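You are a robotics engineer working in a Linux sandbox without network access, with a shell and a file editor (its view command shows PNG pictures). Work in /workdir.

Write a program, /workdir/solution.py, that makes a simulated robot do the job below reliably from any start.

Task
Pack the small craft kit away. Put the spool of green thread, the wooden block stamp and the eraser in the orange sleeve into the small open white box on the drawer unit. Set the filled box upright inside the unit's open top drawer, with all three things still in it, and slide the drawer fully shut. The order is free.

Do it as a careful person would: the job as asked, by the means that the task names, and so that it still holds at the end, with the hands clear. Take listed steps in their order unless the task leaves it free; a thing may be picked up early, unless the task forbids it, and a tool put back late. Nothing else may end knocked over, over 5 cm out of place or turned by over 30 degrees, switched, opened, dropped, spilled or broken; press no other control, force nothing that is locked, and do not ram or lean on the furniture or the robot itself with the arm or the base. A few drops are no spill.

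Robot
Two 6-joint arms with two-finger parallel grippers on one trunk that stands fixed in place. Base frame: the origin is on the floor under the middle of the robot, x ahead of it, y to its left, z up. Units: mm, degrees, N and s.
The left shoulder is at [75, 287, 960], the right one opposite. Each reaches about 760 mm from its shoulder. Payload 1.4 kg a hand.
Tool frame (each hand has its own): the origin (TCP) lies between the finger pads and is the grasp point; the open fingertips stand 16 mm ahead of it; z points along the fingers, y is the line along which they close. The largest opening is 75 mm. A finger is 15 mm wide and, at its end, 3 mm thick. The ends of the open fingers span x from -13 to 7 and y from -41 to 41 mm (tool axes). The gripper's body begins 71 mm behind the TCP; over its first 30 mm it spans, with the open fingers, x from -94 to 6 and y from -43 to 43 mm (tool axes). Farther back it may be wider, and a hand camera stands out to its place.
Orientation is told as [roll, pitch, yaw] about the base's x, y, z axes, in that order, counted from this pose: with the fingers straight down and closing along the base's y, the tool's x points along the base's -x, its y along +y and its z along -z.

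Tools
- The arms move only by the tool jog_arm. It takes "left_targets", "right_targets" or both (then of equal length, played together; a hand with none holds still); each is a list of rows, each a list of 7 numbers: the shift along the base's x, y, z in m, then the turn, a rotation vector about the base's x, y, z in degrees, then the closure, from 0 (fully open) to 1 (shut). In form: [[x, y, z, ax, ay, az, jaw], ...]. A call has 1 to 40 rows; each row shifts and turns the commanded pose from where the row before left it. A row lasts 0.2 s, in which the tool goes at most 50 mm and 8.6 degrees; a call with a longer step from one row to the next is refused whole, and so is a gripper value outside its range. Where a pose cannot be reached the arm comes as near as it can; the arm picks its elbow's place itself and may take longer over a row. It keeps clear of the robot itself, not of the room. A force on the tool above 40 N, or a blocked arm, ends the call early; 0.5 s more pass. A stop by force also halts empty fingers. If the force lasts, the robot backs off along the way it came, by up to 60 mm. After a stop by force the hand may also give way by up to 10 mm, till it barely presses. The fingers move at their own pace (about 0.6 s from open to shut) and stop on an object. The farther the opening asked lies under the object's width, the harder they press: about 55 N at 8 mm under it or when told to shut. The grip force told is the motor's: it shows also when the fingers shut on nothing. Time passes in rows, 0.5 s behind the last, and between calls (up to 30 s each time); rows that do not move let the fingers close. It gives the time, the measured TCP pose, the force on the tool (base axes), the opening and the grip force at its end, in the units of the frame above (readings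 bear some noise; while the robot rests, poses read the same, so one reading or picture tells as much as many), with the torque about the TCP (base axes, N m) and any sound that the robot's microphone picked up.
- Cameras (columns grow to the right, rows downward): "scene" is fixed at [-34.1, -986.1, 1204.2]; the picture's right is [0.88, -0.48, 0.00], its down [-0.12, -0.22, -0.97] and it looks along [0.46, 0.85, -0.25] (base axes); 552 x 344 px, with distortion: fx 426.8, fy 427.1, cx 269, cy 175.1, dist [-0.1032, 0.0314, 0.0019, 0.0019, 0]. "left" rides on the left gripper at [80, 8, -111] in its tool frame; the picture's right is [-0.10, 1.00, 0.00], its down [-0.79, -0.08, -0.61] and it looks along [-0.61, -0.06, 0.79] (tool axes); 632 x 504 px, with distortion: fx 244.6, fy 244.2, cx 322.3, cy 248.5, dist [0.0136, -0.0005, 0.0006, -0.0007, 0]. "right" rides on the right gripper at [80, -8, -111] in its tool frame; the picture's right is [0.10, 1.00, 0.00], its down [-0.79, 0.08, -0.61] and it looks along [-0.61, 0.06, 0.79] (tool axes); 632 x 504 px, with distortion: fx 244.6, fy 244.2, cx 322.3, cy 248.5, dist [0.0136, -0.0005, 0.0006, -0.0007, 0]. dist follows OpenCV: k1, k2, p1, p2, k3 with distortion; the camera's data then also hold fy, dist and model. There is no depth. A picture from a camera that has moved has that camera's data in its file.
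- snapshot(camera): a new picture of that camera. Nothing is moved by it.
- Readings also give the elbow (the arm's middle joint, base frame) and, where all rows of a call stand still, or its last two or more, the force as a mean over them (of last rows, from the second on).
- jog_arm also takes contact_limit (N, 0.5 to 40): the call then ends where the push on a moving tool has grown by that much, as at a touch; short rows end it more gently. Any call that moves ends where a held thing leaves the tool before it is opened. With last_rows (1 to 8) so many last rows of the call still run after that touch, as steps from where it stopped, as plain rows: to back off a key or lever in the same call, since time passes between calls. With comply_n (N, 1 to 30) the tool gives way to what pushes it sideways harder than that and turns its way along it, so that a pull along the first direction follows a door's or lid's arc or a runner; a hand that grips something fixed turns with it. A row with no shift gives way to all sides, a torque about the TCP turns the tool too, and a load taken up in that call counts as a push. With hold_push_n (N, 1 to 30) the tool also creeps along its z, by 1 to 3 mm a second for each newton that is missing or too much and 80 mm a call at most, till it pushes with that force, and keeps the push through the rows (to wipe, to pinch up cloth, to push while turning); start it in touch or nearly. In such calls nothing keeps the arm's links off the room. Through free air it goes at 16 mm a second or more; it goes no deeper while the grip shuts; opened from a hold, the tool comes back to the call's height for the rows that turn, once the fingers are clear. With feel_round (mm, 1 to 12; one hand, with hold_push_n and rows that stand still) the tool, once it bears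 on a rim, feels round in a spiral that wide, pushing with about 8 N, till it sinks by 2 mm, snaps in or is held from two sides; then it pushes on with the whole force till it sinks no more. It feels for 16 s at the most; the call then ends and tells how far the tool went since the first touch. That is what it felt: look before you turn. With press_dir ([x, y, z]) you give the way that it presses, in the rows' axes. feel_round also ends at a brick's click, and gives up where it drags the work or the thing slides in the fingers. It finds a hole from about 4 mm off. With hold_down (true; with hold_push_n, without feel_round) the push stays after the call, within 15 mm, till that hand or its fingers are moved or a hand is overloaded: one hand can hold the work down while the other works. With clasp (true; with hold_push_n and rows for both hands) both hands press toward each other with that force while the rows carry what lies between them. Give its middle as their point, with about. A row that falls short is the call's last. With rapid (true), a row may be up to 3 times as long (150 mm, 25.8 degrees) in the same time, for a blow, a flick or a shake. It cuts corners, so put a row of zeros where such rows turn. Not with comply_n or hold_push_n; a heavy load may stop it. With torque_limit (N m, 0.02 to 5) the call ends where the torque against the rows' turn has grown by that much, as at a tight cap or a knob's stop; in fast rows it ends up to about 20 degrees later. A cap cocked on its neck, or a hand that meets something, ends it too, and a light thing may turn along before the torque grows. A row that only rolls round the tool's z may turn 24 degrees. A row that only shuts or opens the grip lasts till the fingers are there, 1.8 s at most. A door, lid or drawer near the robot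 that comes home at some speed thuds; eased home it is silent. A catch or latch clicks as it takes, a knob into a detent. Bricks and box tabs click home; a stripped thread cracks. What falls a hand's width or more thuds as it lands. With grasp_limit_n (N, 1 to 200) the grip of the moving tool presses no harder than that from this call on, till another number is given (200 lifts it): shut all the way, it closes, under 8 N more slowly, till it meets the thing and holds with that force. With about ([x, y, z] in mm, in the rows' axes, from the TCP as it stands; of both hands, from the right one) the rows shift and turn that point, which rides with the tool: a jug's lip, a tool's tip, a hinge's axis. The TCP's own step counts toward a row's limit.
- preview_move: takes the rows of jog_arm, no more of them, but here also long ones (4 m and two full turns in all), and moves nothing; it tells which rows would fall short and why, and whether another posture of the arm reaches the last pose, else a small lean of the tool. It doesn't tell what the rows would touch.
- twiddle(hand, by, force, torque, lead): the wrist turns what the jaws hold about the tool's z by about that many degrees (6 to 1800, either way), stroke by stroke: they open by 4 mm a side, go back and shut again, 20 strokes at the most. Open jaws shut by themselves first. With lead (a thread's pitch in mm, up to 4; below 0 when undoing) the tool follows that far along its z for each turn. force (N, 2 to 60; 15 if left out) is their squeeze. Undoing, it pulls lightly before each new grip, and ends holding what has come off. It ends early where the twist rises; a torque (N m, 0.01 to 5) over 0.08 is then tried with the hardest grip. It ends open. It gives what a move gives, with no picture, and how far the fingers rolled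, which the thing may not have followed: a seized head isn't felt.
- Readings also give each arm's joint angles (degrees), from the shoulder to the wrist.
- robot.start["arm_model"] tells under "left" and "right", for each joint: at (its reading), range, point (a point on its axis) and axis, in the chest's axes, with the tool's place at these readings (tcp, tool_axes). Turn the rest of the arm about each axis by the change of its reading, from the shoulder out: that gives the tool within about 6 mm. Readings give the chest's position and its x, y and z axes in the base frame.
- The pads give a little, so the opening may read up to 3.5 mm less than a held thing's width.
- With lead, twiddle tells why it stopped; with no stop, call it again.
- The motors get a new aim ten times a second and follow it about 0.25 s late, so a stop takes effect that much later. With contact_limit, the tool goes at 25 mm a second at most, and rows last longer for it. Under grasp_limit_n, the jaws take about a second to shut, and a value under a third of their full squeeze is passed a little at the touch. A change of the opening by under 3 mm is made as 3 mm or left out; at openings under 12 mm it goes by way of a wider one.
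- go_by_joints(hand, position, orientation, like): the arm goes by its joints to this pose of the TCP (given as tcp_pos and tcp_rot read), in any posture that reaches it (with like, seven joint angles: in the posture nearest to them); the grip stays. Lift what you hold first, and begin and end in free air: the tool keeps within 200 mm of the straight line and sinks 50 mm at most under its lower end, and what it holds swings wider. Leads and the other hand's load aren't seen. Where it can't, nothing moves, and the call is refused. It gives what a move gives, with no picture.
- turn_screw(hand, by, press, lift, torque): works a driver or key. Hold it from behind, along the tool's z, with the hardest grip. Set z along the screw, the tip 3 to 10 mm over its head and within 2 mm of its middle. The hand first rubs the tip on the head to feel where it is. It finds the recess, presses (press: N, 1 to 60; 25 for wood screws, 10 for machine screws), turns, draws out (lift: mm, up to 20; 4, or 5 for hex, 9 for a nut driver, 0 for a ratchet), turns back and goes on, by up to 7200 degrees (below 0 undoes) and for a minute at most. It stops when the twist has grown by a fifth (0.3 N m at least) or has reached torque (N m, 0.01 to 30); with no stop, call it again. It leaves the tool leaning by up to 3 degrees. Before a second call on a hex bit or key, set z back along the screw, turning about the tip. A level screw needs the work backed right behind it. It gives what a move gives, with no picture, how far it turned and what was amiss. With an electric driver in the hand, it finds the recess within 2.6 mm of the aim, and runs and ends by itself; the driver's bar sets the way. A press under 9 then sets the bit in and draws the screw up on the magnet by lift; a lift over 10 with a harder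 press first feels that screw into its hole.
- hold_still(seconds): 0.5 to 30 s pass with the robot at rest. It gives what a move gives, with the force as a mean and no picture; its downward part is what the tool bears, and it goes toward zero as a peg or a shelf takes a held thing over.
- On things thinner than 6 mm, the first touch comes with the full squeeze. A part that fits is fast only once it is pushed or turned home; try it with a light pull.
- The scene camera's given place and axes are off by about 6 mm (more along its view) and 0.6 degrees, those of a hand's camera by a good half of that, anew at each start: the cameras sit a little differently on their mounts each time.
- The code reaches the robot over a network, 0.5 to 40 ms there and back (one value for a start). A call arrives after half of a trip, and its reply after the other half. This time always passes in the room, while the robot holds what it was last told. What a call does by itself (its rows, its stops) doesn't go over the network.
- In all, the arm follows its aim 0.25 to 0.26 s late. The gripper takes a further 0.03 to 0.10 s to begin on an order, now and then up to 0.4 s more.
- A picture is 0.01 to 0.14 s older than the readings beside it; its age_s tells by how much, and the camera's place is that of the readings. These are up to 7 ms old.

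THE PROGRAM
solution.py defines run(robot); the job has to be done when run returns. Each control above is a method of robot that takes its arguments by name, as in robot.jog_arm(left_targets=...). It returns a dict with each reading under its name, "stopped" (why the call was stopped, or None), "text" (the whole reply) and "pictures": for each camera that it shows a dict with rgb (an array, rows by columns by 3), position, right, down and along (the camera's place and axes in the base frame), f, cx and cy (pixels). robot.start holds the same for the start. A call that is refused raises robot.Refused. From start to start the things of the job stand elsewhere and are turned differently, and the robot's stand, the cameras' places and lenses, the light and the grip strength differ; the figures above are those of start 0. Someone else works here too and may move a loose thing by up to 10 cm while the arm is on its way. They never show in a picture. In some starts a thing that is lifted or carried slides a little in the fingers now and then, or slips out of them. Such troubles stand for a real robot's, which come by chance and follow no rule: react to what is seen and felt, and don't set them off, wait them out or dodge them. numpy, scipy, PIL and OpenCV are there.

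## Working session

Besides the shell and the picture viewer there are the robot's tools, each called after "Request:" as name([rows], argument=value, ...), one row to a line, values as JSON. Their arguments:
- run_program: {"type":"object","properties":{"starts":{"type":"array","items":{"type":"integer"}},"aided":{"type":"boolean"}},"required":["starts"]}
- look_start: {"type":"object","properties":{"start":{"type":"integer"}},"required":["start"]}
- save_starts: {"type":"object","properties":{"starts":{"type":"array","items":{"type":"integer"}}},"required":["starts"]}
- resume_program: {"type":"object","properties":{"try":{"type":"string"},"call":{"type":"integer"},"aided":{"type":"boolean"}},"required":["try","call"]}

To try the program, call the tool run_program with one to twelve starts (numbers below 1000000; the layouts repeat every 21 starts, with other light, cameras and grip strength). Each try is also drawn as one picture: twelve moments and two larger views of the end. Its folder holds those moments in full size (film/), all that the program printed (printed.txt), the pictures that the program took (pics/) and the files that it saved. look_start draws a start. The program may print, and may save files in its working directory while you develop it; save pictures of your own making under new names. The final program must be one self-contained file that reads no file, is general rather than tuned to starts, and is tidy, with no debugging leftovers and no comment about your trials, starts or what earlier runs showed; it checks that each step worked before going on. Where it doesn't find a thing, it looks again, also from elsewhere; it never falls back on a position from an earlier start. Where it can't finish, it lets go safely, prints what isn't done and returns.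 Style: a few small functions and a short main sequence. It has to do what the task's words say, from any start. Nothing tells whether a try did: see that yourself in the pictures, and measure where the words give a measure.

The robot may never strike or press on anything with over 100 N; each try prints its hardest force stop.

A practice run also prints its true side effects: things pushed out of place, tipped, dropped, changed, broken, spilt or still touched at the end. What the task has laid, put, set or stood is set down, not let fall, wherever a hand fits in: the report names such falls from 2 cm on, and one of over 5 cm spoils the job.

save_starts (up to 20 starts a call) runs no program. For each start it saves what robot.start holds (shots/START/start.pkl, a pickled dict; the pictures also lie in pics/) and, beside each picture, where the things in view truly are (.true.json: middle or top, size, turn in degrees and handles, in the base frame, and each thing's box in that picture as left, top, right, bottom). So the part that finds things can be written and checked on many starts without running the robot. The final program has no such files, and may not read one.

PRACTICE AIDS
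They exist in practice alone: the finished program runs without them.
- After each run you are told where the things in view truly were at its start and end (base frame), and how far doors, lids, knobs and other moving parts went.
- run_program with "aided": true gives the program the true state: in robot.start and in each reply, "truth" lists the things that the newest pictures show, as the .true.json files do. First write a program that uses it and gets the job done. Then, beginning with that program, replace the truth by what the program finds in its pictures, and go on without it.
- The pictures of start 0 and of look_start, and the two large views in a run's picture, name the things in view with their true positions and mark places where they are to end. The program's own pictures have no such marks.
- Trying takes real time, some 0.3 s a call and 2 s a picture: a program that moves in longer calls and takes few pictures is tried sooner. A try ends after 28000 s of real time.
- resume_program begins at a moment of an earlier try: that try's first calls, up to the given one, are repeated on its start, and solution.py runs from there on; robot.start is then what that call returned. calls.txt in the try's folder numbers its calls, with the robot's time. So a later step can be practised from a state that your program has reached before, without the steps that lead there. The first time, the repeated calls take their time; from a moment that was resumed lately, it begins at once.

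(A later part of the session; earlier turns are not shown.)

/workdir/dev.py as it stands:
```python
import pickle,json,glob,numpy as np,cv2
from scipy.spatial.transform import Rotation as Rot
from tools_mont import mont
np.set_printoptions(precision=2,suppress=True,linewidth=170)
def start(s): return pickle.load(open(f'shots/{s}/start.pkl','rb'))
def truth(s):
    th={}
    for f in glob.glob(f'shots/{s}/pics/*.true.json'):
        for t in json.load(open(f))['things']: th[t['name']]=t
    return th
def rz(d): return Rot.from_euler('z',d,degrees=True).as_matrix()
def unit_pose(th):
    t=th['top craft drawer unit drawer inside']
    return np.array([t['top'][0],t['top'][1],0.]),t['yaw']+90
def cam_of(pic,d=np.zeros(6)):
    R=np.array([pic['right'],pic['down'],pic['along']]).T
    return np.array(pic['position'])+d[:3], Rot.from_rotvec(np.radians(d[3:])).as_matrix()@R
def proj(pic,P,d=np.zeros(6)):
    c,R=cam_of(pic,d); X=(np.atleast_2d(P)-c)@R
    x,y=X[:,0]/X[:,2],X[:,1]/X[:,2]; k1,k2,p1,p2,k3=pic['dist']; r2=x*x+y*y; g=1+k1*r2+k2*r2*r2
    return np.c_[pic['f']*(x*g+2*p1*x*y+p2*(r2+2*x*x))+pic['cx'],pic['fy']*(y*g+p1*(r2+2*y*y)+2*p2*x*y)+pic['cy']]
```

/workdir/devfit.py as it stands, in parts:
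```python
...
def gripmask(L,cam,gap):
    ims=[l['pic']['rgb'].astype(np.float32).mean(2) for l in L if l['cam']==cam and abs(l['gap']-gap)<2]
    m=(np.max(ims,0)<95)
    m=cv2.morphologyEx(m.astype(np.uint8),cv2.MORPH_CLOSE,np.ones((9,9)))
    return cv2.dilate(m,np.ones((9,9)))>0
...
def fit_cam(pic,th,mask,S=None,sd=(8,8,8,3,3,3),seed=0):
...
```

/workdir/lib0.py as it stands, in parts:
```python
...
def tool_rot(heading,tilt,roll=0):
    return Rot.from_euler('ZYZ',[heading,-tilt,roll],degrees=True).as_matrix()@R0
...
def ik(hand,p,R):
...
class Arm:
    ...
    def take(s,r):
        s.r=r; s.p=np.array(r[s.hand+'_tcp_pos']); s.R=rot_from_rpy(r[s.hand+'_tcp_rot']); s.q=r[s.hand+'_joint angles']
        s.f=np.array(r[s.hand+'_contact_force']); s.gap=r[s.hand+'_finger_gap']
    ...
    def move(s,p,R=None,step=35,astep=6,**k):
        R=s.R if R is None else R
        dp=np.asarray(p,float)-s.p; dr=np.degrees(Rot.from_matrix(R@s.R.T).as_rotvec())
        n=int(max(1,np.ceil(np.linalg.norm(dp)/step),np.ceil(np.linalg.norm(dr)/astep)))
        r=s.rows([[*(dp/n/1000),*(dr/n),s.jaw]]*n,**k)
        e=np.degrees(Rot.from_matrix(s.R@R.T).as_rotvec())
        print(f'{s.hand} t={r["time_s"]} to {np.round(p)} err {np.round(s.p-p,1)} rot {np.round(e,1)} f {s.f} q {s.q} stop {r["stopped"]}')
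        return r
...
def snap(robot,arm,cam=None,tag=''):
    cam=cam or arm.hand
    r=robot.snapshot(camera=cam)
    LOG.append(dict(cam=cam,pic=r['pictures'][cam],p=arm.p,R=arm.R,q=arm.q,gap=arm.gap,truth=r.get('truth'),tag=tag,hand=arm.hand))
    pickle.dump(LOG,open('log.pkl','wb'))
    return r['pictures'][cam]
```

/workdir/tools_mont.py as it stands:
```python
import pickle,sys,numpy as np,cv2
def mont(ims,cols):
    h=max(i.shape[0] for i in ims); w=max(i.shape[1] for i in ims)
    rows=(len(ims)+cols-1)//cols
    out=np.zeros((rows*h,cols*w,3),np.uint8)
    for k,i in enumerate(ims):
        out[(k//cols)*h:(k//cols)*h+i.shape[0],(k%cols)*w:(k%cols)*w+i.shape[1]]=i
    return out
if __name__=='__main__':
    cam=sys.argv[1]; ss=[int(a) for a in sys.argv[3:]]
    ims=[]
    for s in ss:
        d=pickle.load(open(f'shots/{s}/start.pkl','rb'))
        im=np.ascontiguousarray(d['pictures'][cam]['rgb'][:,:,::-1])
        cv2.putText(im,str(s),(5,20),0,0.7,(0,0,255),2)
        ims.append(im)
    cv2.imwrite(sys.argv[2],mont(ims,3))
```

Request:
run_program(starts=[0])

```text
start 0: the program ran to its end; ended at 97 s after 100 calls; force stops 0; side effects: none; picture: runs/005_start0/film.png
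truly, at the start (base frame, mm): thread spool middle [699.0, -114.0, 801.0], turned -1.0 degrees; storage box middle [733.0, -1.0, 802.0], turned -165.0 degrees; wood block stamp middle [562.0, -57.0, 793.0], turned -13.0 degrees; eraser middle [708.0, 125.0, 786.0], turned -43.0 degrees; top craft drawer unit drawer inside top [491.0, -30.0, 649.0], turned -90.0 degrees; top craft drawer unit drawer middle [408.0, -30.0, 680.0], slid to 240.0 (shut 0.0, open 335.0); punch plunger middle [409.0, -380.0, 800.0], slid to -0.0 (shut 0.0, open 16.0); punch lever middle [441.0, -380.0, 808.0], turned to -9.0 degrees (shut -9.0, open 2.0); circle punch middle [441.0, -380.0, 784.0], turned -90.0 degrees
truly, at the end (base frame, mm): thread spool middle [699.0, -114.0, 801.0], turned -1.0 degrees; storage box middle [733.0, -1.0, 802.0], turned -165.0 degrees; wood block stamp middle [562.0, -57.0, 793.0], turned -13.0 degrees; eraser middle [708.0, 125.0, 786.0], turned -43.0 degrees; top craft drawer unit drawer inside top [491.0, -30.0, 649.0], turned -90.0 degrees; top craft drawer unit drawer middle [408.0, -30.0, 680.0], slid to 240.0 (shut 0.0, open 335.0); punch plunger middle [409.0, -380.0, 800.0], slid to -0.0 (shut 0.0, open 16.0); punch lever middle [441.0, -380.0, 808.0], turned to -9.0 degrees (shut -9.0, open 2.0); circle punch middle [441.0, -380.0, 784.0], turned -90.0 degrees; orange card strip middle [425.0, -590.0, 760.0], its own corners [[357.0, -619.0, 760.0], [497.0, -606.0, 760.0], [493.0, -562.0, 760.0], [353.0, -574.0, 760.0]], 100% lying open; press crank middle [599.0, -535.0, 863.0], turned to 0.0 degrees (shut 0.0, open 360.0); second craft drawer unit drawer middle [648.0, -30.0, 557.0], slid to 0.0 (shut 0.0, open 335.0)
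truly, parts that move: top craft drawer unit drawer slides from 0 (shut) to 335 (open) mm: 240 at the start, 240 to 240 on the way, 240 at the end; punch plunger slides from 0 (shut) to 16 (open) mm: -0 at the start, -0 to -0 on the way, -0 at the end; punch lever turns from -9 (shut) to 2 (open) degrees: -9 at the start, -9 to -9 on the way, -9 at the end; press crank turns from 0 (shut) to 360 (open) degrees: 0 at the start, 0 to 0 on the way, 0 at the end; second craft drawer unit drawer slides from 0 (shut) to 335 (open) mm: 0 at the start, 0 to 0 on the way, 0 at the end
r [-0.9 -0.6 -8.1] rot [0.4 0.9 0.3] f [ 5.9 -2.8 -0.8]
   go [580.  50. 900.] t=60.1 err [-2.2  2.5 -8.1] rot [0.5 0.9 0.2] f [-3.3  1.2 -1.7]
       hold t=61.2 err [-2.2  2.4 -7.9] rot [0.5 0.9 0.2] f [-2.2  1.7 -1.5]
       hold t=62.2 err [-2.1  2.4 -7.8] rot [0.4 0.8 0.2] f [-1.6  1.2 -1.6]
   go [580.  50. 897.] t=63.0 err [-1.8  2.2 -4.6] rot [0.4 0.7 0.2] f [-1.2  1.5 -1.2]
       hold t=64.0 err [-1.8  2.2 -4.5] rot [0.4 0.7 0.1] f [-2.1  1.6 -0.9]
       hold t=65.0 err [-1.7  2.1 -4.4] rot [0.4 0.7 0.1] f [-1.5  1.3 -0.1]
   go [580.  50. 894.] t=65.8 err [ 0.6  1.4 -0.3] rot [0.  0.1 0.1] f [ 2.9 -0.9 -0.1]
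       hold t=66.8 err [ 0.6  1.4 -0.2] rot [0.  0.1 0.1] f [ 2.9 -1.   0.1]
       hold t=67.8 err [ 0.6  1.4 -0.3] rot [0.  0.1 0.1] f [ 2.1 -0.6  0.8]
   go [580.  50. 897.] t=68.6 err [ 0.4  1.2 -3. ] rot [0.  0.1 0. ] f [ 2.  -0.3  0.3]
       hold t=69.6 err [ 0.4  1.1 -3. ] rot [0.  0.1 0. ] f [ 1.6 -0.6  0.1]
       hold t=70.6 err [ 0.4  1.1 -3. ] rot [0.  0.1 0. ] f [1.5 0.3 0.1]
   go [580.  50. 900.] t=71.4 err [-0.1  1.  -6.2] rot [0.2 0.2 0.1] f [-0.5  0.4 -1.9]
       hold t=72.4 err [-0.1  1.  -6.2] rot [0.2 0.2 0.1] f [-0.6 -0.3 -1.9]
       hold t=73.4 err [-0.1  0.9 -6.1] rot [0.2 0.2 0.1] f [ 0.   0.4 -1.5]
   go [400.   0. 900.] t=75.2 err [1.  1.  3.4] rot [-0.  -0.4  0. ] f [-4.   3.7 -0.6]
       hold t=76.2 err [0.9 0.8 3.5] rot [-0.1 -0.3  0. ] f [-1.7  2.5 -0.5]
       hold t=77.2 err [0.9 0.8 3.5] rot [-0.1 -0.3  0. ] f [-2.8  2.7 -1.6]
   go [400.   0. 900.] t=80.2 err [-2.2 -0.7 -4.7] rot [ 0.7  0.3 -0.3] f [ 9.7 -6.7  0.5]
       hold t=81.2 err [-1.8 -0.2 -5.3] rot [ 0.7  0.3 -0.1] f [ 4.6 -3.2  0.4]
       hold t=82.2 err [-1.8 -0.2 -5.3] rot [ 0.7  0.3 -0.1] f [ 3.6 -4.1  0.4]
   go [400.   0. 900.] t=85.0 err [-0.1  1.7  3.4] rot [-0.5 -0.2  0.5] f [-9.2  7.8 -0.9]
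       hold t=86.0 err [-0.3  1.4  3.6] rot [-0.4 -0.2  0.6] f [-5.7  4.6 -0.8]
       hold t=87.1 err [-0.3  1.4  3.6] rot [-0.4 -0.2  0.6] f [-3.7  3.9 -1.1]
   go [400.   0. 900.] t=89.9 err [ 0.3  2.4 -5.6] rot [0.5 0.8 0.5] f [ 1.6 -1.7 -0.8]
       hold t=90.9 err [ 0.3  2.4 -5.6] rot [0.5 0.8 0.6] f [ 3.9 -3.4 -0.1]
       hold t=91.9 err [ 0.2  2.4 -5.6] rot [0.5 0.8 0.5] f [ 3.2 -2.8  0.3]
   go [400.   0. 900.] t=94.7 err [-1.4 -0.3  2.3] rot [-0.  -0.4 -0.6] f [-4.   2.8 -1.2]
       hold t=95.8 err [-1.4 -0.3  2.3] rot [-0.1 -0.3 -0.6] f [-4.8  2.7 -0.6]
       hold t=96.8 err [-1.3 -0.3  2.3] rot [-0.1 -0.3 -0.6] f [-4.3  2.9 -1.2]
```

```bash
cd /workdir; grep -A2 'go ' runs/005_start0/printed.txt | grep -v '^--' | awk 'NR%3!=2' | head -40 | cut -c1-120; cat > /tmp/e1.py <<'E'
import sys; sys.path.insert(0,'/workdir')
from devfit import *
L0=pickle.load(open('runs/004_start0/log.pkl','rb')); th=truth(0)
M={c:gripmask(L0,c,75) for c in('left','right')}
L=pickle.load(open('runs/005_start0/log.pkl','rb'))
for i,l in enumerate(L):
    d,sc=fit_cam(l['pic'],th,M[l['cam']])
    Rd=Rot.from_rotvec(np.radians(d[3:])).as_matrix(); c=np.array(l['pic']['position'])
    p=c+d[:3]+Rd@(l['p']-c); R=Rd@l['R']
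    print(i,l['cam'],'cam',d[:3],'rot',d[3:],'rot tool',l['R'].T@d[3:],'tcp',p-l['p'],round(sc,2), l['R'].T@(c-l['p']))
E
python3 /tmp/e1.py
```

```text
   go [500.  50. 950.] t=3.9 err [-1.5  0.7  3.8] rot [-0.1 -0.3  0.2] f [-0.7  0.1  1.7]
       hold t=6.0 err [-1.4  0.8  3.9] rot [-0.1 -0.3  0.3] f [-1.6  0.3  0.1]
   go [580.  50. 940.] t=7.2 err [-1.8 -1.1  6.4] rot [-0.4 -0.8  0.3] f [-10.5   4.1  -2.3]
       hold t=9.2 err [-1.3 -1.   5.9] rot [-0.4 -0.8  0.3] f [-6.8  2.  -1.8]
   go [580.  50. 900.] t=10.2 err [ 1.3 -2.   9.3] rot [-0.3 -0.7  0.3] f [ 0.1 -1.5  2. ]
       hold t=12.2 err [ 1.3 -1.8  9.1] rot [-0.3 -0.6  0.3] f [-0.5 -0.6  2.1]
   go [580.  50. 870.] t=13.1 err [ 1.1 -2.5  8. ] rot [-0.3 -0.5  0.3] f [ 2.3 -1.1  2.1]
       hold t=15.1 err [ 1.  -2.4  7.9] rot [-0.3 -0.5  0.3] f [-0.3 -0.6  2.2]
   go [580.  50. 900.] t=16.1 err [ -2.6   0.3 -10.6] rot [0.6 1.1 0.4] f [ 5.8 -3.4 -0.8]
       hold t=18.1 err [ -2.6   0.2 -10.6] rot [0.6 1.1 0.4] f [-0.2 -0.1 -1.5]
   go [620.  50. 900.] t=19.1 err [-2.9 -1.8  1.9] rot [-0.1 -0.3  0.3] f [-12.9   5.7  -3.2]
       hold t=21.2 err [-2.7 -1.7  2.4] rot [-0.1 -0.3  0.3] f [-9.7  4.  -1.6]
   go [580.  50. 900.] t=22.1 err [ 0.1  0.7 -5.5] rot [ 0.2  0.5 -0.1] f [11.3 -4.5  0.6]
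       hold t=24.2 err [-1.   0.8 -7.4] rot [ 0.2  0.7 -0.2] f [ 5.3 -1.9  0.2]
   go [540.  50. 900.] t=25.2 err [-0.8  0.7 -5.7] rot [ 0.3  0.8 -0.3] f [ 7.9 -3.2  0.3]
       hold t=27.2 err [-1.6  0.7 -6.7] rot [ 0.3  0.8 -0.3] f [ 5.  -2.5 -0.1]
   go [580.  50. 900.] t=28.2 err [-1.8 -2.   4.7] rot [-0.4 -0.7  0.2] f [-6.8  1.9 -1.1]
       hold t=30.2 err [-1.5 -1.6  5. ] rot [-0.4 -0.8  0.3] f [-5.2  2.  -0.7]
   go [580.  90. 900.] t=31.2 err [-3.1 -0.3 -8.4] rot [0.4 0.9 0.4] f [ 8.5 -3.6  1. ]
       hold t=33.3 err [-3.1  0.  -8.6] rot [0.5 1.  0.5] f [ 5.8 -2.9 -1. ]
   go [580.  50. 900.] t=34.2 err [0.2 0.1 8.6] rot [-0.5 -1.  -0.2] f [-5.6  4.4  0.1]
       hold t=36.3 err [-0.3 -0.3  5.7] rot [-0.5 -0.8 -0.3] f [-4.9  2.9  0.1]
   go [580.  10. 900.] t=37.4 err [-0.4  0.7  5.2] rot [-0.4 -0.6 -0.2] f [-11.8   8.3  -2.3]
       hold t=39.5 err [-0.1  0.7  5.5] rot [-0.5 -0.5 -0.3] f [-6.7  4.1  0.6]
   go [580.  50. 900.] t=40.4 err [-1.6  0.1 -8. ] rot [0.5 1.  0.4] f [ 9.4 -5.   1.1]
       hold t=42.5 err [-1.5  0.4 -8.3] rot [0.5 1.  0.5] f [ 5.5 -2.3  0.7]
   go [583.  50. 900.] t=43.3 err [-3.4  0.2 -6.4] rot [0.4 0.7 0.4] f [-2.5  0.9 -1.4]
       hold t=45.3 err [-3.2  0.3 -6.1] rot [0.4 0.7 0.4] f [-3.3  0.  -1.7]
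   go [586.  50. 900.] t=46.1 err [-1.3 -0.5  2.1] rot [-0.1 -0.3  0.3] f [-11.5   5.1  -1.9]
       hold t=48.1 err [-1.1 -0.4  2.4] rot [-0.1 -0.3  0.3] f [-5.5  1.7 -0.1]
   go [583.  50. 900.] t=48.9 err [ 1.  -0.4  0.9] rot [-0.1 -0.2  0.3] f [ 3.5 -2.5  0.6]
       hold t=51.0 err [ 0.9 -0.3  0.8] rot [-0.  -0.1  0.3] f [ 3.8 -1.6  1.6]
   go [580.  50. 900.] t=51.7 err [-0.4  0.7 -6.5] rot [0.4 0.8 0.3] f [ 5.2 -2.9  0. ]
       hold t=53.8 err [-0.5  0.7 -6.7] rot [0.4 0.8 0.3] f [ 5.7 -2.7  0.4]
   go [580.  53. 900.] t=54.5 err [-2.1 -0.1 -8.8] rot [0.5 1.  0.3] f [-0.2 -0.1  0.2]
       hold t=56.6 err [-2.1 -0.1 -8.6] rot [0.5 1.  0.4] f [ 4.3 -2.4  0.3]
   go [580.  56. 900.] t=57.3 err [-0.9 -0.7 -8.1] rot [0.4 0.9 0.3] f [ 5.8 -2.3  0.4]
       hold t=59.4 err [-0.9 -0.6 -8.1] rot [0.4 0.9 0.3] f [ 5.9 -2.8 -0.8]
   go [580.  50. 900.] t=60.1 err [-2.2  2.5 -8.1] rot [0.5 0.9 0.2] f [-3.3  1.2 -1.7]
       hold t=62.2 err [-2.1  2.4 -7.8] rot [0.4 0.8 0.2] f [-1.6  1.2 -1.6]
0 left cam [ 8.63  0.83 -2.88] rot [0.82 3.03 1.17] rot tool [-0.36  3.09 -1.23] tcp [  7.97   3.76 -10.01] 0.73 [  81.15    6.96 -111.43]
1 left cam [ 7.54  0.55 -4.52] rot [0.63 3.03 1.11] rot tool [-0.19  3.01 -1.29] tcp [  6.85   3.23 -11.46] 0.7 [  80.86    7.01 -111.63]
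2 left cam [ 7.83  0.7  -5.01] rot [0.71 3.12 1.1 ] rot tool [-0.18  3.14 -1.26] tcp [  6.83   3.44 -12.17] 0.68 [  81.09    7.12 -111.5 ]
3 left cam [ 8.55  2.44 -4.96] rot [0.67 3.14 1.36] rot tool [-0.3   3.12 -1.51] tcp [  7.89   5.68 -12.1 ] 0.69 [  80.85    7.19 -111.55]
4 left cam [ 7.74  0.72 -4.42] rot [0.58 3.04 1.13] rot tool [-0.18  3.01 -1.34] tcp [  7.1    3.41 -11.33] 0.7 [  80.76    7.18 -111.37]
5 left cam [ 8.39  2.46 -4.25] rot [0.56 3.03 1.31] rot tool [-0.27  2.97 -1.52] tcp [  7.98   5.5  -11.09] 0.69 [  80.75    6.87 -111.38]
6 left cam [ 7.91  0.8  -5.2 ] rot [0.72 3.13 1.15] rot tool [-0.22  3.15 -1.3 ] tcp [  6.97   3.66 -12.4 ] 0.69 [  81.04    7.08 -111.25]
7 left cam [ 9.74  3.06 -1.73] rot [2.07 2.29 1.6 ] rot tool [-0.4   3.08 -1.55] tcp [ 7.71  8.56 -6.96] 0.69 [  80.97    6.77 -110.95]
8 left cam [12.97  5.81 -4.01] rot [1.99 2.53 1.18] rot tool [-2.83  1.54 -1.17] tcp [ 8.16 11.26 -7.59] 0.61 [  81.45    8.1  -110.82]
9 left cam [10.16  2.79 -1.28] rot [1.96 2.42 1.78] rot tool [-0.3   3.11 -1.76] tcp [ 8.11  8.33 -6.56] 0.68 [  81.03    6.98 -111.08]
10 left cam [ 6.32  5.32 -7.35] rot [1.75 2.6  1.86] rot tool [ 2.7   1.55 -1.89] tcp [ 4.37  8.26 -9.63] 0.71 [  79.69    7.18 -111.  ]
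11 left cam [ 8.96  2.89 -1.56] rot [1.74 2.35 1.34] rot tool [-0.04  2.92 -1.35] tcp [ 6.55  7.49 -6.49] 0.68 [  80.94    6.71 -111.05]
```

```bash
cd /workdir
cat lib0.py > solution.py; cat >> solution.py <<'E'
def run(robot):
    a=Arm(robot,'right')
    c=robot.start['pictures']['scene']['position']
    p=np.array([330,-500,960.]); v=np.degrees(np.arctan2(*(p-c)[1::-1])); print(v)
    for h in (v-90,v):
        for j in (0,1):
            a.jaw=j
            a.move(p,tool_rot(h,0)); a.move(p,tool_rot(h,0)); a.take(robot.hold_still(seconds=0.5)); snap(robot,a,'scene')
E
```

```text
(no output)
```

Request:
run_program(starts=[1])

```text
start 1: the program ran to its end; ended at 15 s after 16 calls; force stops 0; side effects: none; picture: runs/006_start1/film.png
truly, at the start (base frame, mm): thread spool middle [684.0, -128.0, 801.0], turned 43.0 degrees; storage box middle [708.0, 14.0, 802.0], turned -7.0 degrees; wood block stamp middle [612.0, -110.0, 793.0], turned 28.0 degrees; eraser middle [696.0, 168.0, 786.0], turned 136.0 degrees; top craft drawer unit drawer inside top [541.0, 20.0, 649.0], turned -90.0 degrees; top craft drawer unit drawer middle [458.0, 20.0, 680.0], slid to 240.0 (shut 0.0, open 335.0); punch plunger middle [459.0, -330.0, 800.0], slid to -0.0 (shut 0.0, open 16.0); punch lever middle [491.0, -330.0, 808.0], turned to -9.0 degrees (shut -9.0, open 2.0); orange card strip middle [475.0, -540.0, 760.0], its own corners [[407.0, -569.0, 760.0], [547.0, -556.0, 760.0], [543.0, -511.0, 760.0], [403.0, -524.0, 760.0]], 100% lying open; circle punch middle [491.0, -330.0, 784.0], turned -90.0 degrees; brown kraft card middle [485.0, -665.0, 760.0], its own corners [[408.0, -714.0, 760.0], [556.0, -721.0, 760.0], [562.0, -616.0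, 760.0], [414.0, -609.0, 760.0]], 100% lying open; press crank middle [649.0, -485.0, 863.0], turned to 0.0 degrees (shut 0.0, open 360.0)
truly, at the end (base frame, mm): thread spool middle [684.0, -128.0, 801.0], turned 43.0 degrees; storage box middle [708.0, 14.0, 802.0], turned -7.0 degrees; wood block stamp middle [612.0, -110.0, 793.0], turned 28.0 degrees; eraser middle [696.0, 168.0, 786.0], turned 136.0 degrees; top craft drawer unit drawer inside top [541.0, 20.0, 649.0], turned -90.0 degrees; top craft drawer unit drawer middle [458.0, 20.0, 680.0], slid to 240.0 (shut 0.0, open 335.0); orange card strip middle [475.0, -540.0, 760.0], its own corners [[407.0, -569.0, 760.0], [547.0, -556.0, 760.0], [543.0, -511.0, 760.0], [403.0, -524.0, 760.0]], 100% lying open; punch plunger middle [459.0, -330.0, 800.0], slid to -0.0 (shut 0.0, open 16.0); punch lever middle [491.0, -330.0, 808.0], turned to -9.0 degrees (shut -9.0, open 2.0); circle punch middle [491.0, -330.0, 784.0], turned -90.0 degrees; brown kraft card middle [485.0, -665.0, 760.0], its own corners [[408.0, -714.0, 760.0], [556.0, -721.0, 760.0], [562.0, -616.0, 760.0], [414.0, -609.0, 760.0]], 100% lying open; press crank middle [649.0, -485.0, 863.0], turned to 0.0 degrees (shut 0.0, open 360.0)
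truly, parts that move: top craft drawer unit drawer slides from 0 (shut) to 335 (open) mm: 240 at the start, 240 to 240 on the way, 240 at the end; punch plunger slides from 0 (shut) to 16 (open) mm: -0 at the start, -0 to -0 on the way, -0 at the end; punch lever turns from -9 (shut) to 2 (open) degrees: -9 at the start, -9 to -9 on the way, -9 at the end; press crank turns from 0 (shut) to 360 (open) degrees: 0 at the start, 0 to 0 on the way, 0 at the end
54.35128401464761
right t=1.8 to [ 330. -500.  960.] err [-1.7  3.   1.5] rot [-0.1 -0.   0.5] f [-4.6  5.  -2.6] q [-36.1, 23.2, 0.0, 80.7, 75.9, 90.1, -1.0] stop None
right t=2.5 to [ 330. -500.  960.] err [-0.6 -0.8 -0.5] rot [ 0.  -0.1 -0.1] f [-6.9  6.2 -3.1] q [-36.6, 24.0, 0.0, 80.1, 75.9, 89.9, -1.0] stop None
right t=4.2 to [ 330. -500.  960.] err [ 0.8 -0.2 -0.5] rot [ 0.1  0.  -0.3] f [-4.2  3.1 -1.5] q [-36.4, 24.4, 0.0, 79.5, 76.2, 89.9, -0.6] stop None
right t=4.9 to [ 330. -500.  960.] err [ 0.6 -0.6 -0.3] rot [ 0.1  0.  -0.4] f [-2.5  1.5 -0.7] q [-36.5, 24.4, 0.0, 79.5, 76.2, 89.9, -0.5] stop None
right t=9.9 to [ 330. -500.  960.] err [ 0.2 -2.3 -3.8] rot [ 0.1  0.3 -0.4] f [ 5.4 -3.9  1.7] q [-29.4, 15.3, 0.0, 92.6, 72.4, 90.1, -83.4] stop None
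right t=10.6 to [ 330. -500.  960.] err [ 0.4 -1.3 -0.6] rot [-0.1 -0.   0.2] f [ 3.5 -3.3  1.2] q [-29.2, 14.7, 0.0, 92.6, 72.6, 90.1, -83.8] stop None
right t=12.8 to [ 330. -500.  960.] err [ 1.1  0.8 -0.2] rot [-0.1 -0.   0.1] f [ 1.  -1.3 -0.6] q [-28.8, 14.6, 0.0, 92.7, 72.7, 90.1, -83.3] stop None
right t=13.6 to [ 330. -500.  960.] err [0.2 0.5 0.7] rot [-0.2 -0.1  0.1] f [ 1.9 -1.1 -0.6] q [-28.9, 14.4, 0.0, 92.7, 72.7, 90.1, -83.4] stop None
```

```bash
cd /workdir; python3 - <<'E'
from dev import *
L=pickle.load(open(sorted(glob.glob('runs/*_start1/log.pkl'))[-1],'rb'))
ims=[]
for i,l in enumerate(L):
    k=3
    A=np.arange(-150,110,1/k); Z=np.arange(-200,40,1/k); a,z=np.meshgrid(A,Z)
    if i<2: P=np.stack([a,np.full_like(a,0),z],-1)
    else: P=np.stack([np.zeros_like(a),a+20,z],-1)
    q=proj(l['pic'],P.reshape(-1,3)@l['R'].T+l['p']).reshape(*a.shape,2).astype(np.float32)
    im=cv2.remap(np.ascontiguousarray(l['pic']['rgb'][:,:,::-1]),q[...,0],q[...,1],cv2.INTER_CUBIC)
    im=(255*(im/255.)**0.6).astype(np.uint8)
    off=0 if i<2 else 20
    for x in range(-140,130,20):
        X=int((x-off+150)*k); im[::6,min(max(X,0),im.shape[1]-1)]=(0,0,255); cv2.putText(im,str(x),(X-12,12),0,0.4,(0,0,255),1)
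    for y in range(-180,40,20):
        Y=int((y+200)*k); im[Y,::6]=(0,0,255); cv2.putText(im,str(y),(2,Y),0,0.4,(0,0,255),1)
    ims.append(im)
cv2.imwrite('viz/a.png',mont(ims,2))
E
```

```text
(no output)
```

View /workdir/viz/a.png

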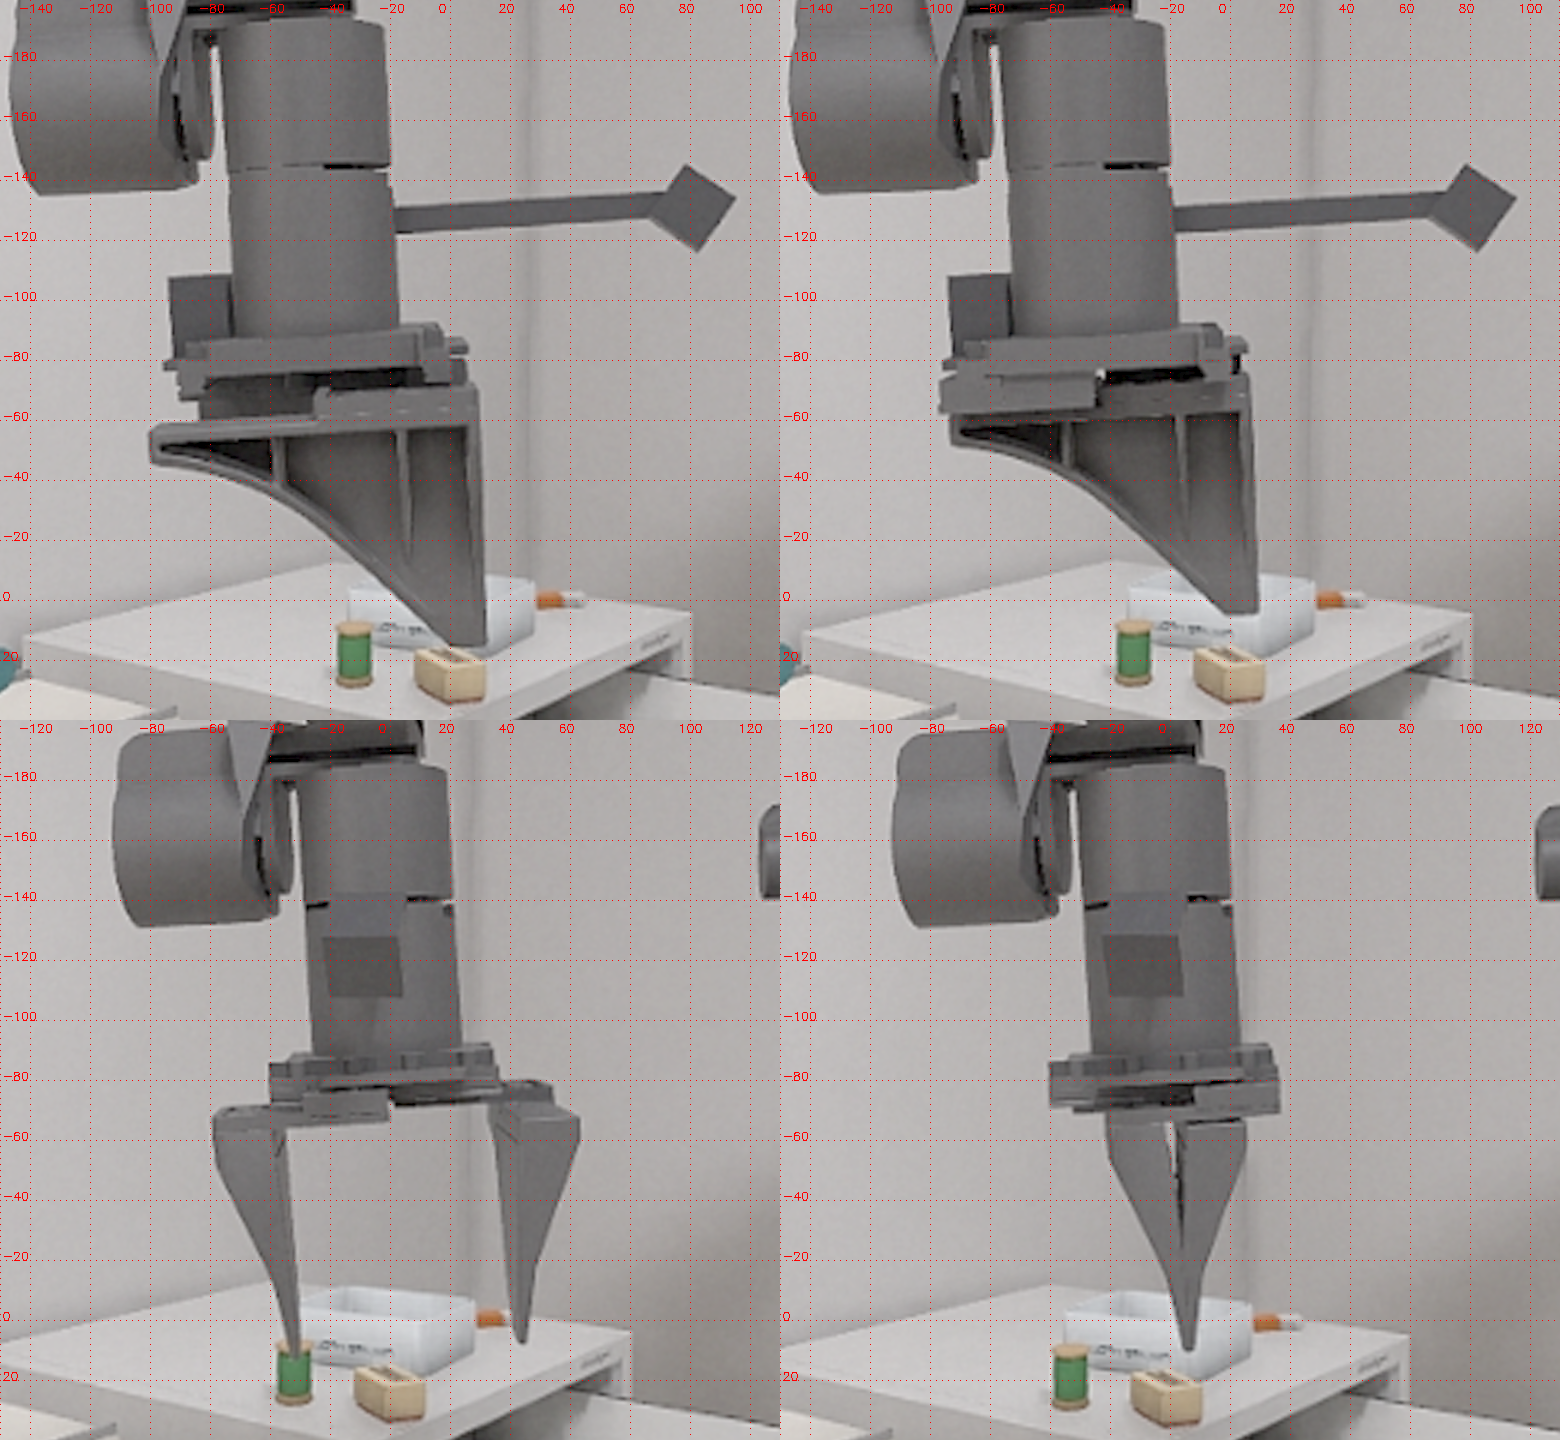

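```bash
cd /workdir
cat lib0.py > solution.py; cat >> solution.py <<'E'
def run(robot):
    th={t['name']:t for t in robot.start['truth']}
    a=Arm(robot,'left')
    def look(c,h,t,dist):
        R=tool_rot(h,t)
        v=R@[-0.33,0.0,0.944]; p=np.array(c)-dist*v-R@[80,8,-111]
        print(ik('left',p,R)[1])
        a.move(p,R); a.move(p,R); a.take(robot.hold_still(seconds=0.5)); snap(robot,a)
    b=th['storage box']['centre']; e=th['eraser']['centre']; s=th['wood block stamp']['centre']; sp=th['thread spool']['centre']
    look(b,0,10,250); look(b,-30,20,230); look(b,40,25,230); look(b,0,40,250)
    look(e,20,15,200); look(e,-10,35,220); look(e,60,35,220)
    look(s,-20,15,200); look(s,20,35,220)
    look(sp,5,35,220); look(sp,5,50,260)
    look([380,200,700],45,0,350); look([380,200,700],-30,0,350); look([300,120,700],-30,10,350); look([440,260,750],45,25,330)
E
```

```text
(no output)
```

Request:
run_program(starts=[14], aided=true)

```text
start 14: the program ran to its end; ended at 62 s after 60 calls; force stops 0; side effects: none; picture: runs/007_start14/film.png
truly, at the start (base frame, mm): thread spool middle [683.0, 355.0, 801.0], turned -54.0 degrees; storage box middle [520.0, 324.0, 802.0], turned -20.0 degrees; wood block stamp middle [548.0, 165.0, 793.0], turned 85.0 degrees; eraser middle [475.0, 478.0, 786.0], turned -69.0 degrees; top craft drawer unit drawer inside top [404.0, 220.0, 649.0], turned -45.0 degrees; top craft drawer unit drawer middle [345.0, 161.0, 680.0], slid to 240.0 (shut 0.0, open 335.0); punch plunger middle [593.0, -86.0, 800.0], slid to -0.0 (shut 0.0, open 16.0); punch lever middle [616.0, -63.0, 808.0], turned to -9.0 degrees (shut -9.0, open 2.0); circle punch middle [616.0, -63.0, 784.0], turned -45.0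 degrees; orange card strip middle [753.0, -223.0, 760.0], its own corners [[725.0, -291.0, 760.0], [815.0, -184.0, 760.0], [781.0, -155.0, 760.0], [691.0, -262.0, 760.0]], 100% lying open
truly, at the end (base frame, mm): thread spool middle [683.0, 355.0, 801.0], turned -54.0 degrees; storage box middle [441.0, 353.0, 802.0], turned -20.0 degrees; wood block stamp middle [548.0, 165.0, 793.0], turned 85.0 degrees; eraser middle [475.0, 478.0, 786.0], turned -69.0 degrees; top craft drawer unit drawer inside top [404.0, 220.0, 649.0], turned -45.0 degrees; top craft drawer unit drawer middle [345.0, 161.0, 680.0], slid to 240.0 (shut 0.0, open 335.0); punch plunger middle [593.0, -86.0, 800.0], slid to -0.0 (shut 0.0, open 16.0); punch lever middle [616.0, -63.0, 808.0], turned to -9.0 degrees (shut -9.0, open 2.0); circle punch middle [616.0, -63.0, 784.0], turned -45.0 degrees; orange card strip middle [753.0, -223.0, 760.0], its own corners [[725.0, -291.0, 760.0], [815.0, -184.0, 760.0], [781.0, -155.0, 760.0], [691.0, -262.0, 760.0]], 100% lying open; second craft drawer unit drawer middle [515.0, 331.0, 557.0], slid to 0.0 (shut 0.0, open 335.0)
truly, parts that move: top craft drawer unit drawer slides from 0 (shut) to 335 (open) mm: 240 at the start, 240 to 240 on the way, 240 at the end; punch plunger slides from 0 (shut) to 16 (open) mm: -0 at the start, -0 to -0 on the way, -0 at the end; punch lever turns from -9 (shut) to 2 (open) degrees: -9 at the start, -9 to -9 on the way, -9 at the end; second craft drawer unit drawer slides from 0 (shut) to 335 (open) mm: 0 at the start, 0 to 0 on the way, 0 at the end; third craft drawer unit drawer slides from 0 (shut) to 335 (open) mm: 0 at the start, 0 to 0 on the way, 0 at the end; press crank turns from 0 (shut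) to 360 (open) degrees: 0 at the start, 0 to 0 on the way, 0 at the end; press roller turns from 0 (shut) to 360 (open) degrees: 0 at the start, 0 to 0 on the way, 0 at the end; stapler arm turns from 0 (shut) to 9 (open) degrees: -0 at the start, -0 to -0 on the way, -0 at the end

485.03249920809395
left t=31.4 to [539. 160. 872.] err [-0.8  2.6  3.7] rot [ 0.3 -1.1  0.7] f [-12.4   4.2  -2.1] q [16.3, 50.0, 0.0, 56.3, 57.8, 89.8, -3.1] stop None
left t=32.2 to [539. 160. 872.] err [ 1.3  0.2 -1.4] rot [ 0.4  0.1 -0.1] f [ 3.6 -0.1  0.5] q [16.4, 52.4, 0.0, 53.0, 59.8, 89.4, -3.7] stop None
401.9354635176534
left t=35.4 to [504. 141. 876.] err [-1.6 -2.2 -7.6] rot [-0.2  1.5 -0.9] f [ 5.9 -2.4 -0.1] q [24.8, 32.4, 0.0, 91.0, 31.4, 112.8, 38.7] stop None
left t=36.2 to [504. 141. 876.] err [-0.3 -0.4 -0.2] rot [-0.  -0.1 -0.2] f [ 3.5 -1.1 -1.7] q [24.9, 31.0, 0.0, 91.8, 30.6, 113.8, 39.0] stop None
477.3448054803476
left t=39.4 to [634. 343. 884.] err [ 1.2 -0.8  9.8] rot [-0.3 -1.6  0.7] f [-8.5 -1.  -1.5] q [-4.1, 48.6, 0.0, 59.9, 34.9, 90.6, 1.5] stop None
left t=40.1 to [634. 343. 884.] err [ 0.2 -0.  -0.4] rot [-0.   0.1 -0. ] f [-5.4 -0.2 -0.1] q [-4.1, 50.6, 0.0, 58.0, 36.5, 90.5, 0.7] stop None
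360.5400711221451
left t=42.3 to [577. 338. 883.] err [ 1.1  0.2 -8. ] rot [-0.2  1.2 -0.3] f [ 7.9  0.7 -1.8] q [-4.1, 29.1, 0.0, 104.1, -2.0, 90.4, 0.5] stop None
left t=43.1 to [577. 338. 883.] err [-1.6 -0.7 -0.9] rot [-0.1  0.2 -0.4] f [ 8.2  0.2 -0.7] q [-4.0, 27.5, 0.0, 105.5, -2.8, 90.5, 0.5] stop None
382.570468166031
left t=46.9 to [361. 169. 919.] err [1.3 3.3 2.2] rot [ 1.1 -0.4 -0.2] f [-3.2  2.2 -1.4] q [16.7, 17.4, 0.0, 97.7, 64.8, 91.2, 61.6] stop None
left t=47.6 to [361. 169. 919.] err [ 0.  -0.3  2.1] rot [ 0.1 -0.1  0.2] f [-0.3  0.3  0.1] q [16.8, 17.4, 0.0, 97.9, 64.7, 90.1, 62.0] stop None
378.8476642227366
left t=51.8 to [345. 211. 919.] err [-1.  -2.3 -2.5] rot [0.2 1.3 0.4] f [ 6.  -3.2  0.5] q [19.2, 17.8, 0.0, 98.5, 64.9, 89.7, -10.4] stop None
left t=52.5 to [345. 211. 919.] err [-1.  -1.1  0.4] rot [-0.1 -0.3  0. ] f [ 3.6 -1.   0.9] q [19.2, 16.2, 0.0, 99.7, 63.8, 90.0, -10.8] stop None
286.48115965402087
left t=55.0 to [233. 150. 910.] err [-0.6  0.8  1.9] rot [-0.   0.1 -0.3] f [ 2.5 -1.8  0.1] q [40.3, -7.3, 0.0, 126.1, 51.4, 91.6, 9.8] stop None
left t=55.7 to [233. 150. 910.] err [-0.  -0.2  1. ] rot [ 0.  -0.1  0. ] f [ 2.  -0.5  0.2] q [40.5, -7.2, 0.0, 126.3, 51.0, 91.9, 10.3] stop None
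353.5616429654791
left t=59.9 to [367. 176. 920.] err [-1.1 -0.9  0.2] rot [-0.1  0.1 -0.4] f [-4.1  2.3 -2.1] q [27.2, 9.6, 0.0, 107.6, 54.6, 113.6, 70.1] stop None
left t=60.6 to [367. 176. 920.] err [-0.1  0.1 -0. ] rot [-0.1 -0.1  0.1] f [-3.   0.1 -0.5] q [27.0, 9.6, 0.0, 107.5, 54.6, 113.7, 70.4] stop None
```

```bash
cd /workdir; python3 - <<'E'
from dev import *
f=sorted(glob.glob('runs/*_start14/log.pkl'))[-1]; print(f)
L=pickle.load(open(f,'rb'))
cv2.imwrite('viz/a.png',mont([np.ascontiguousarray(L[i]['pic']['rgb'][:300,:,::-1]) for i in range(len(L))],3))
E
```

```text
runs/007_start14/log.pkl
```

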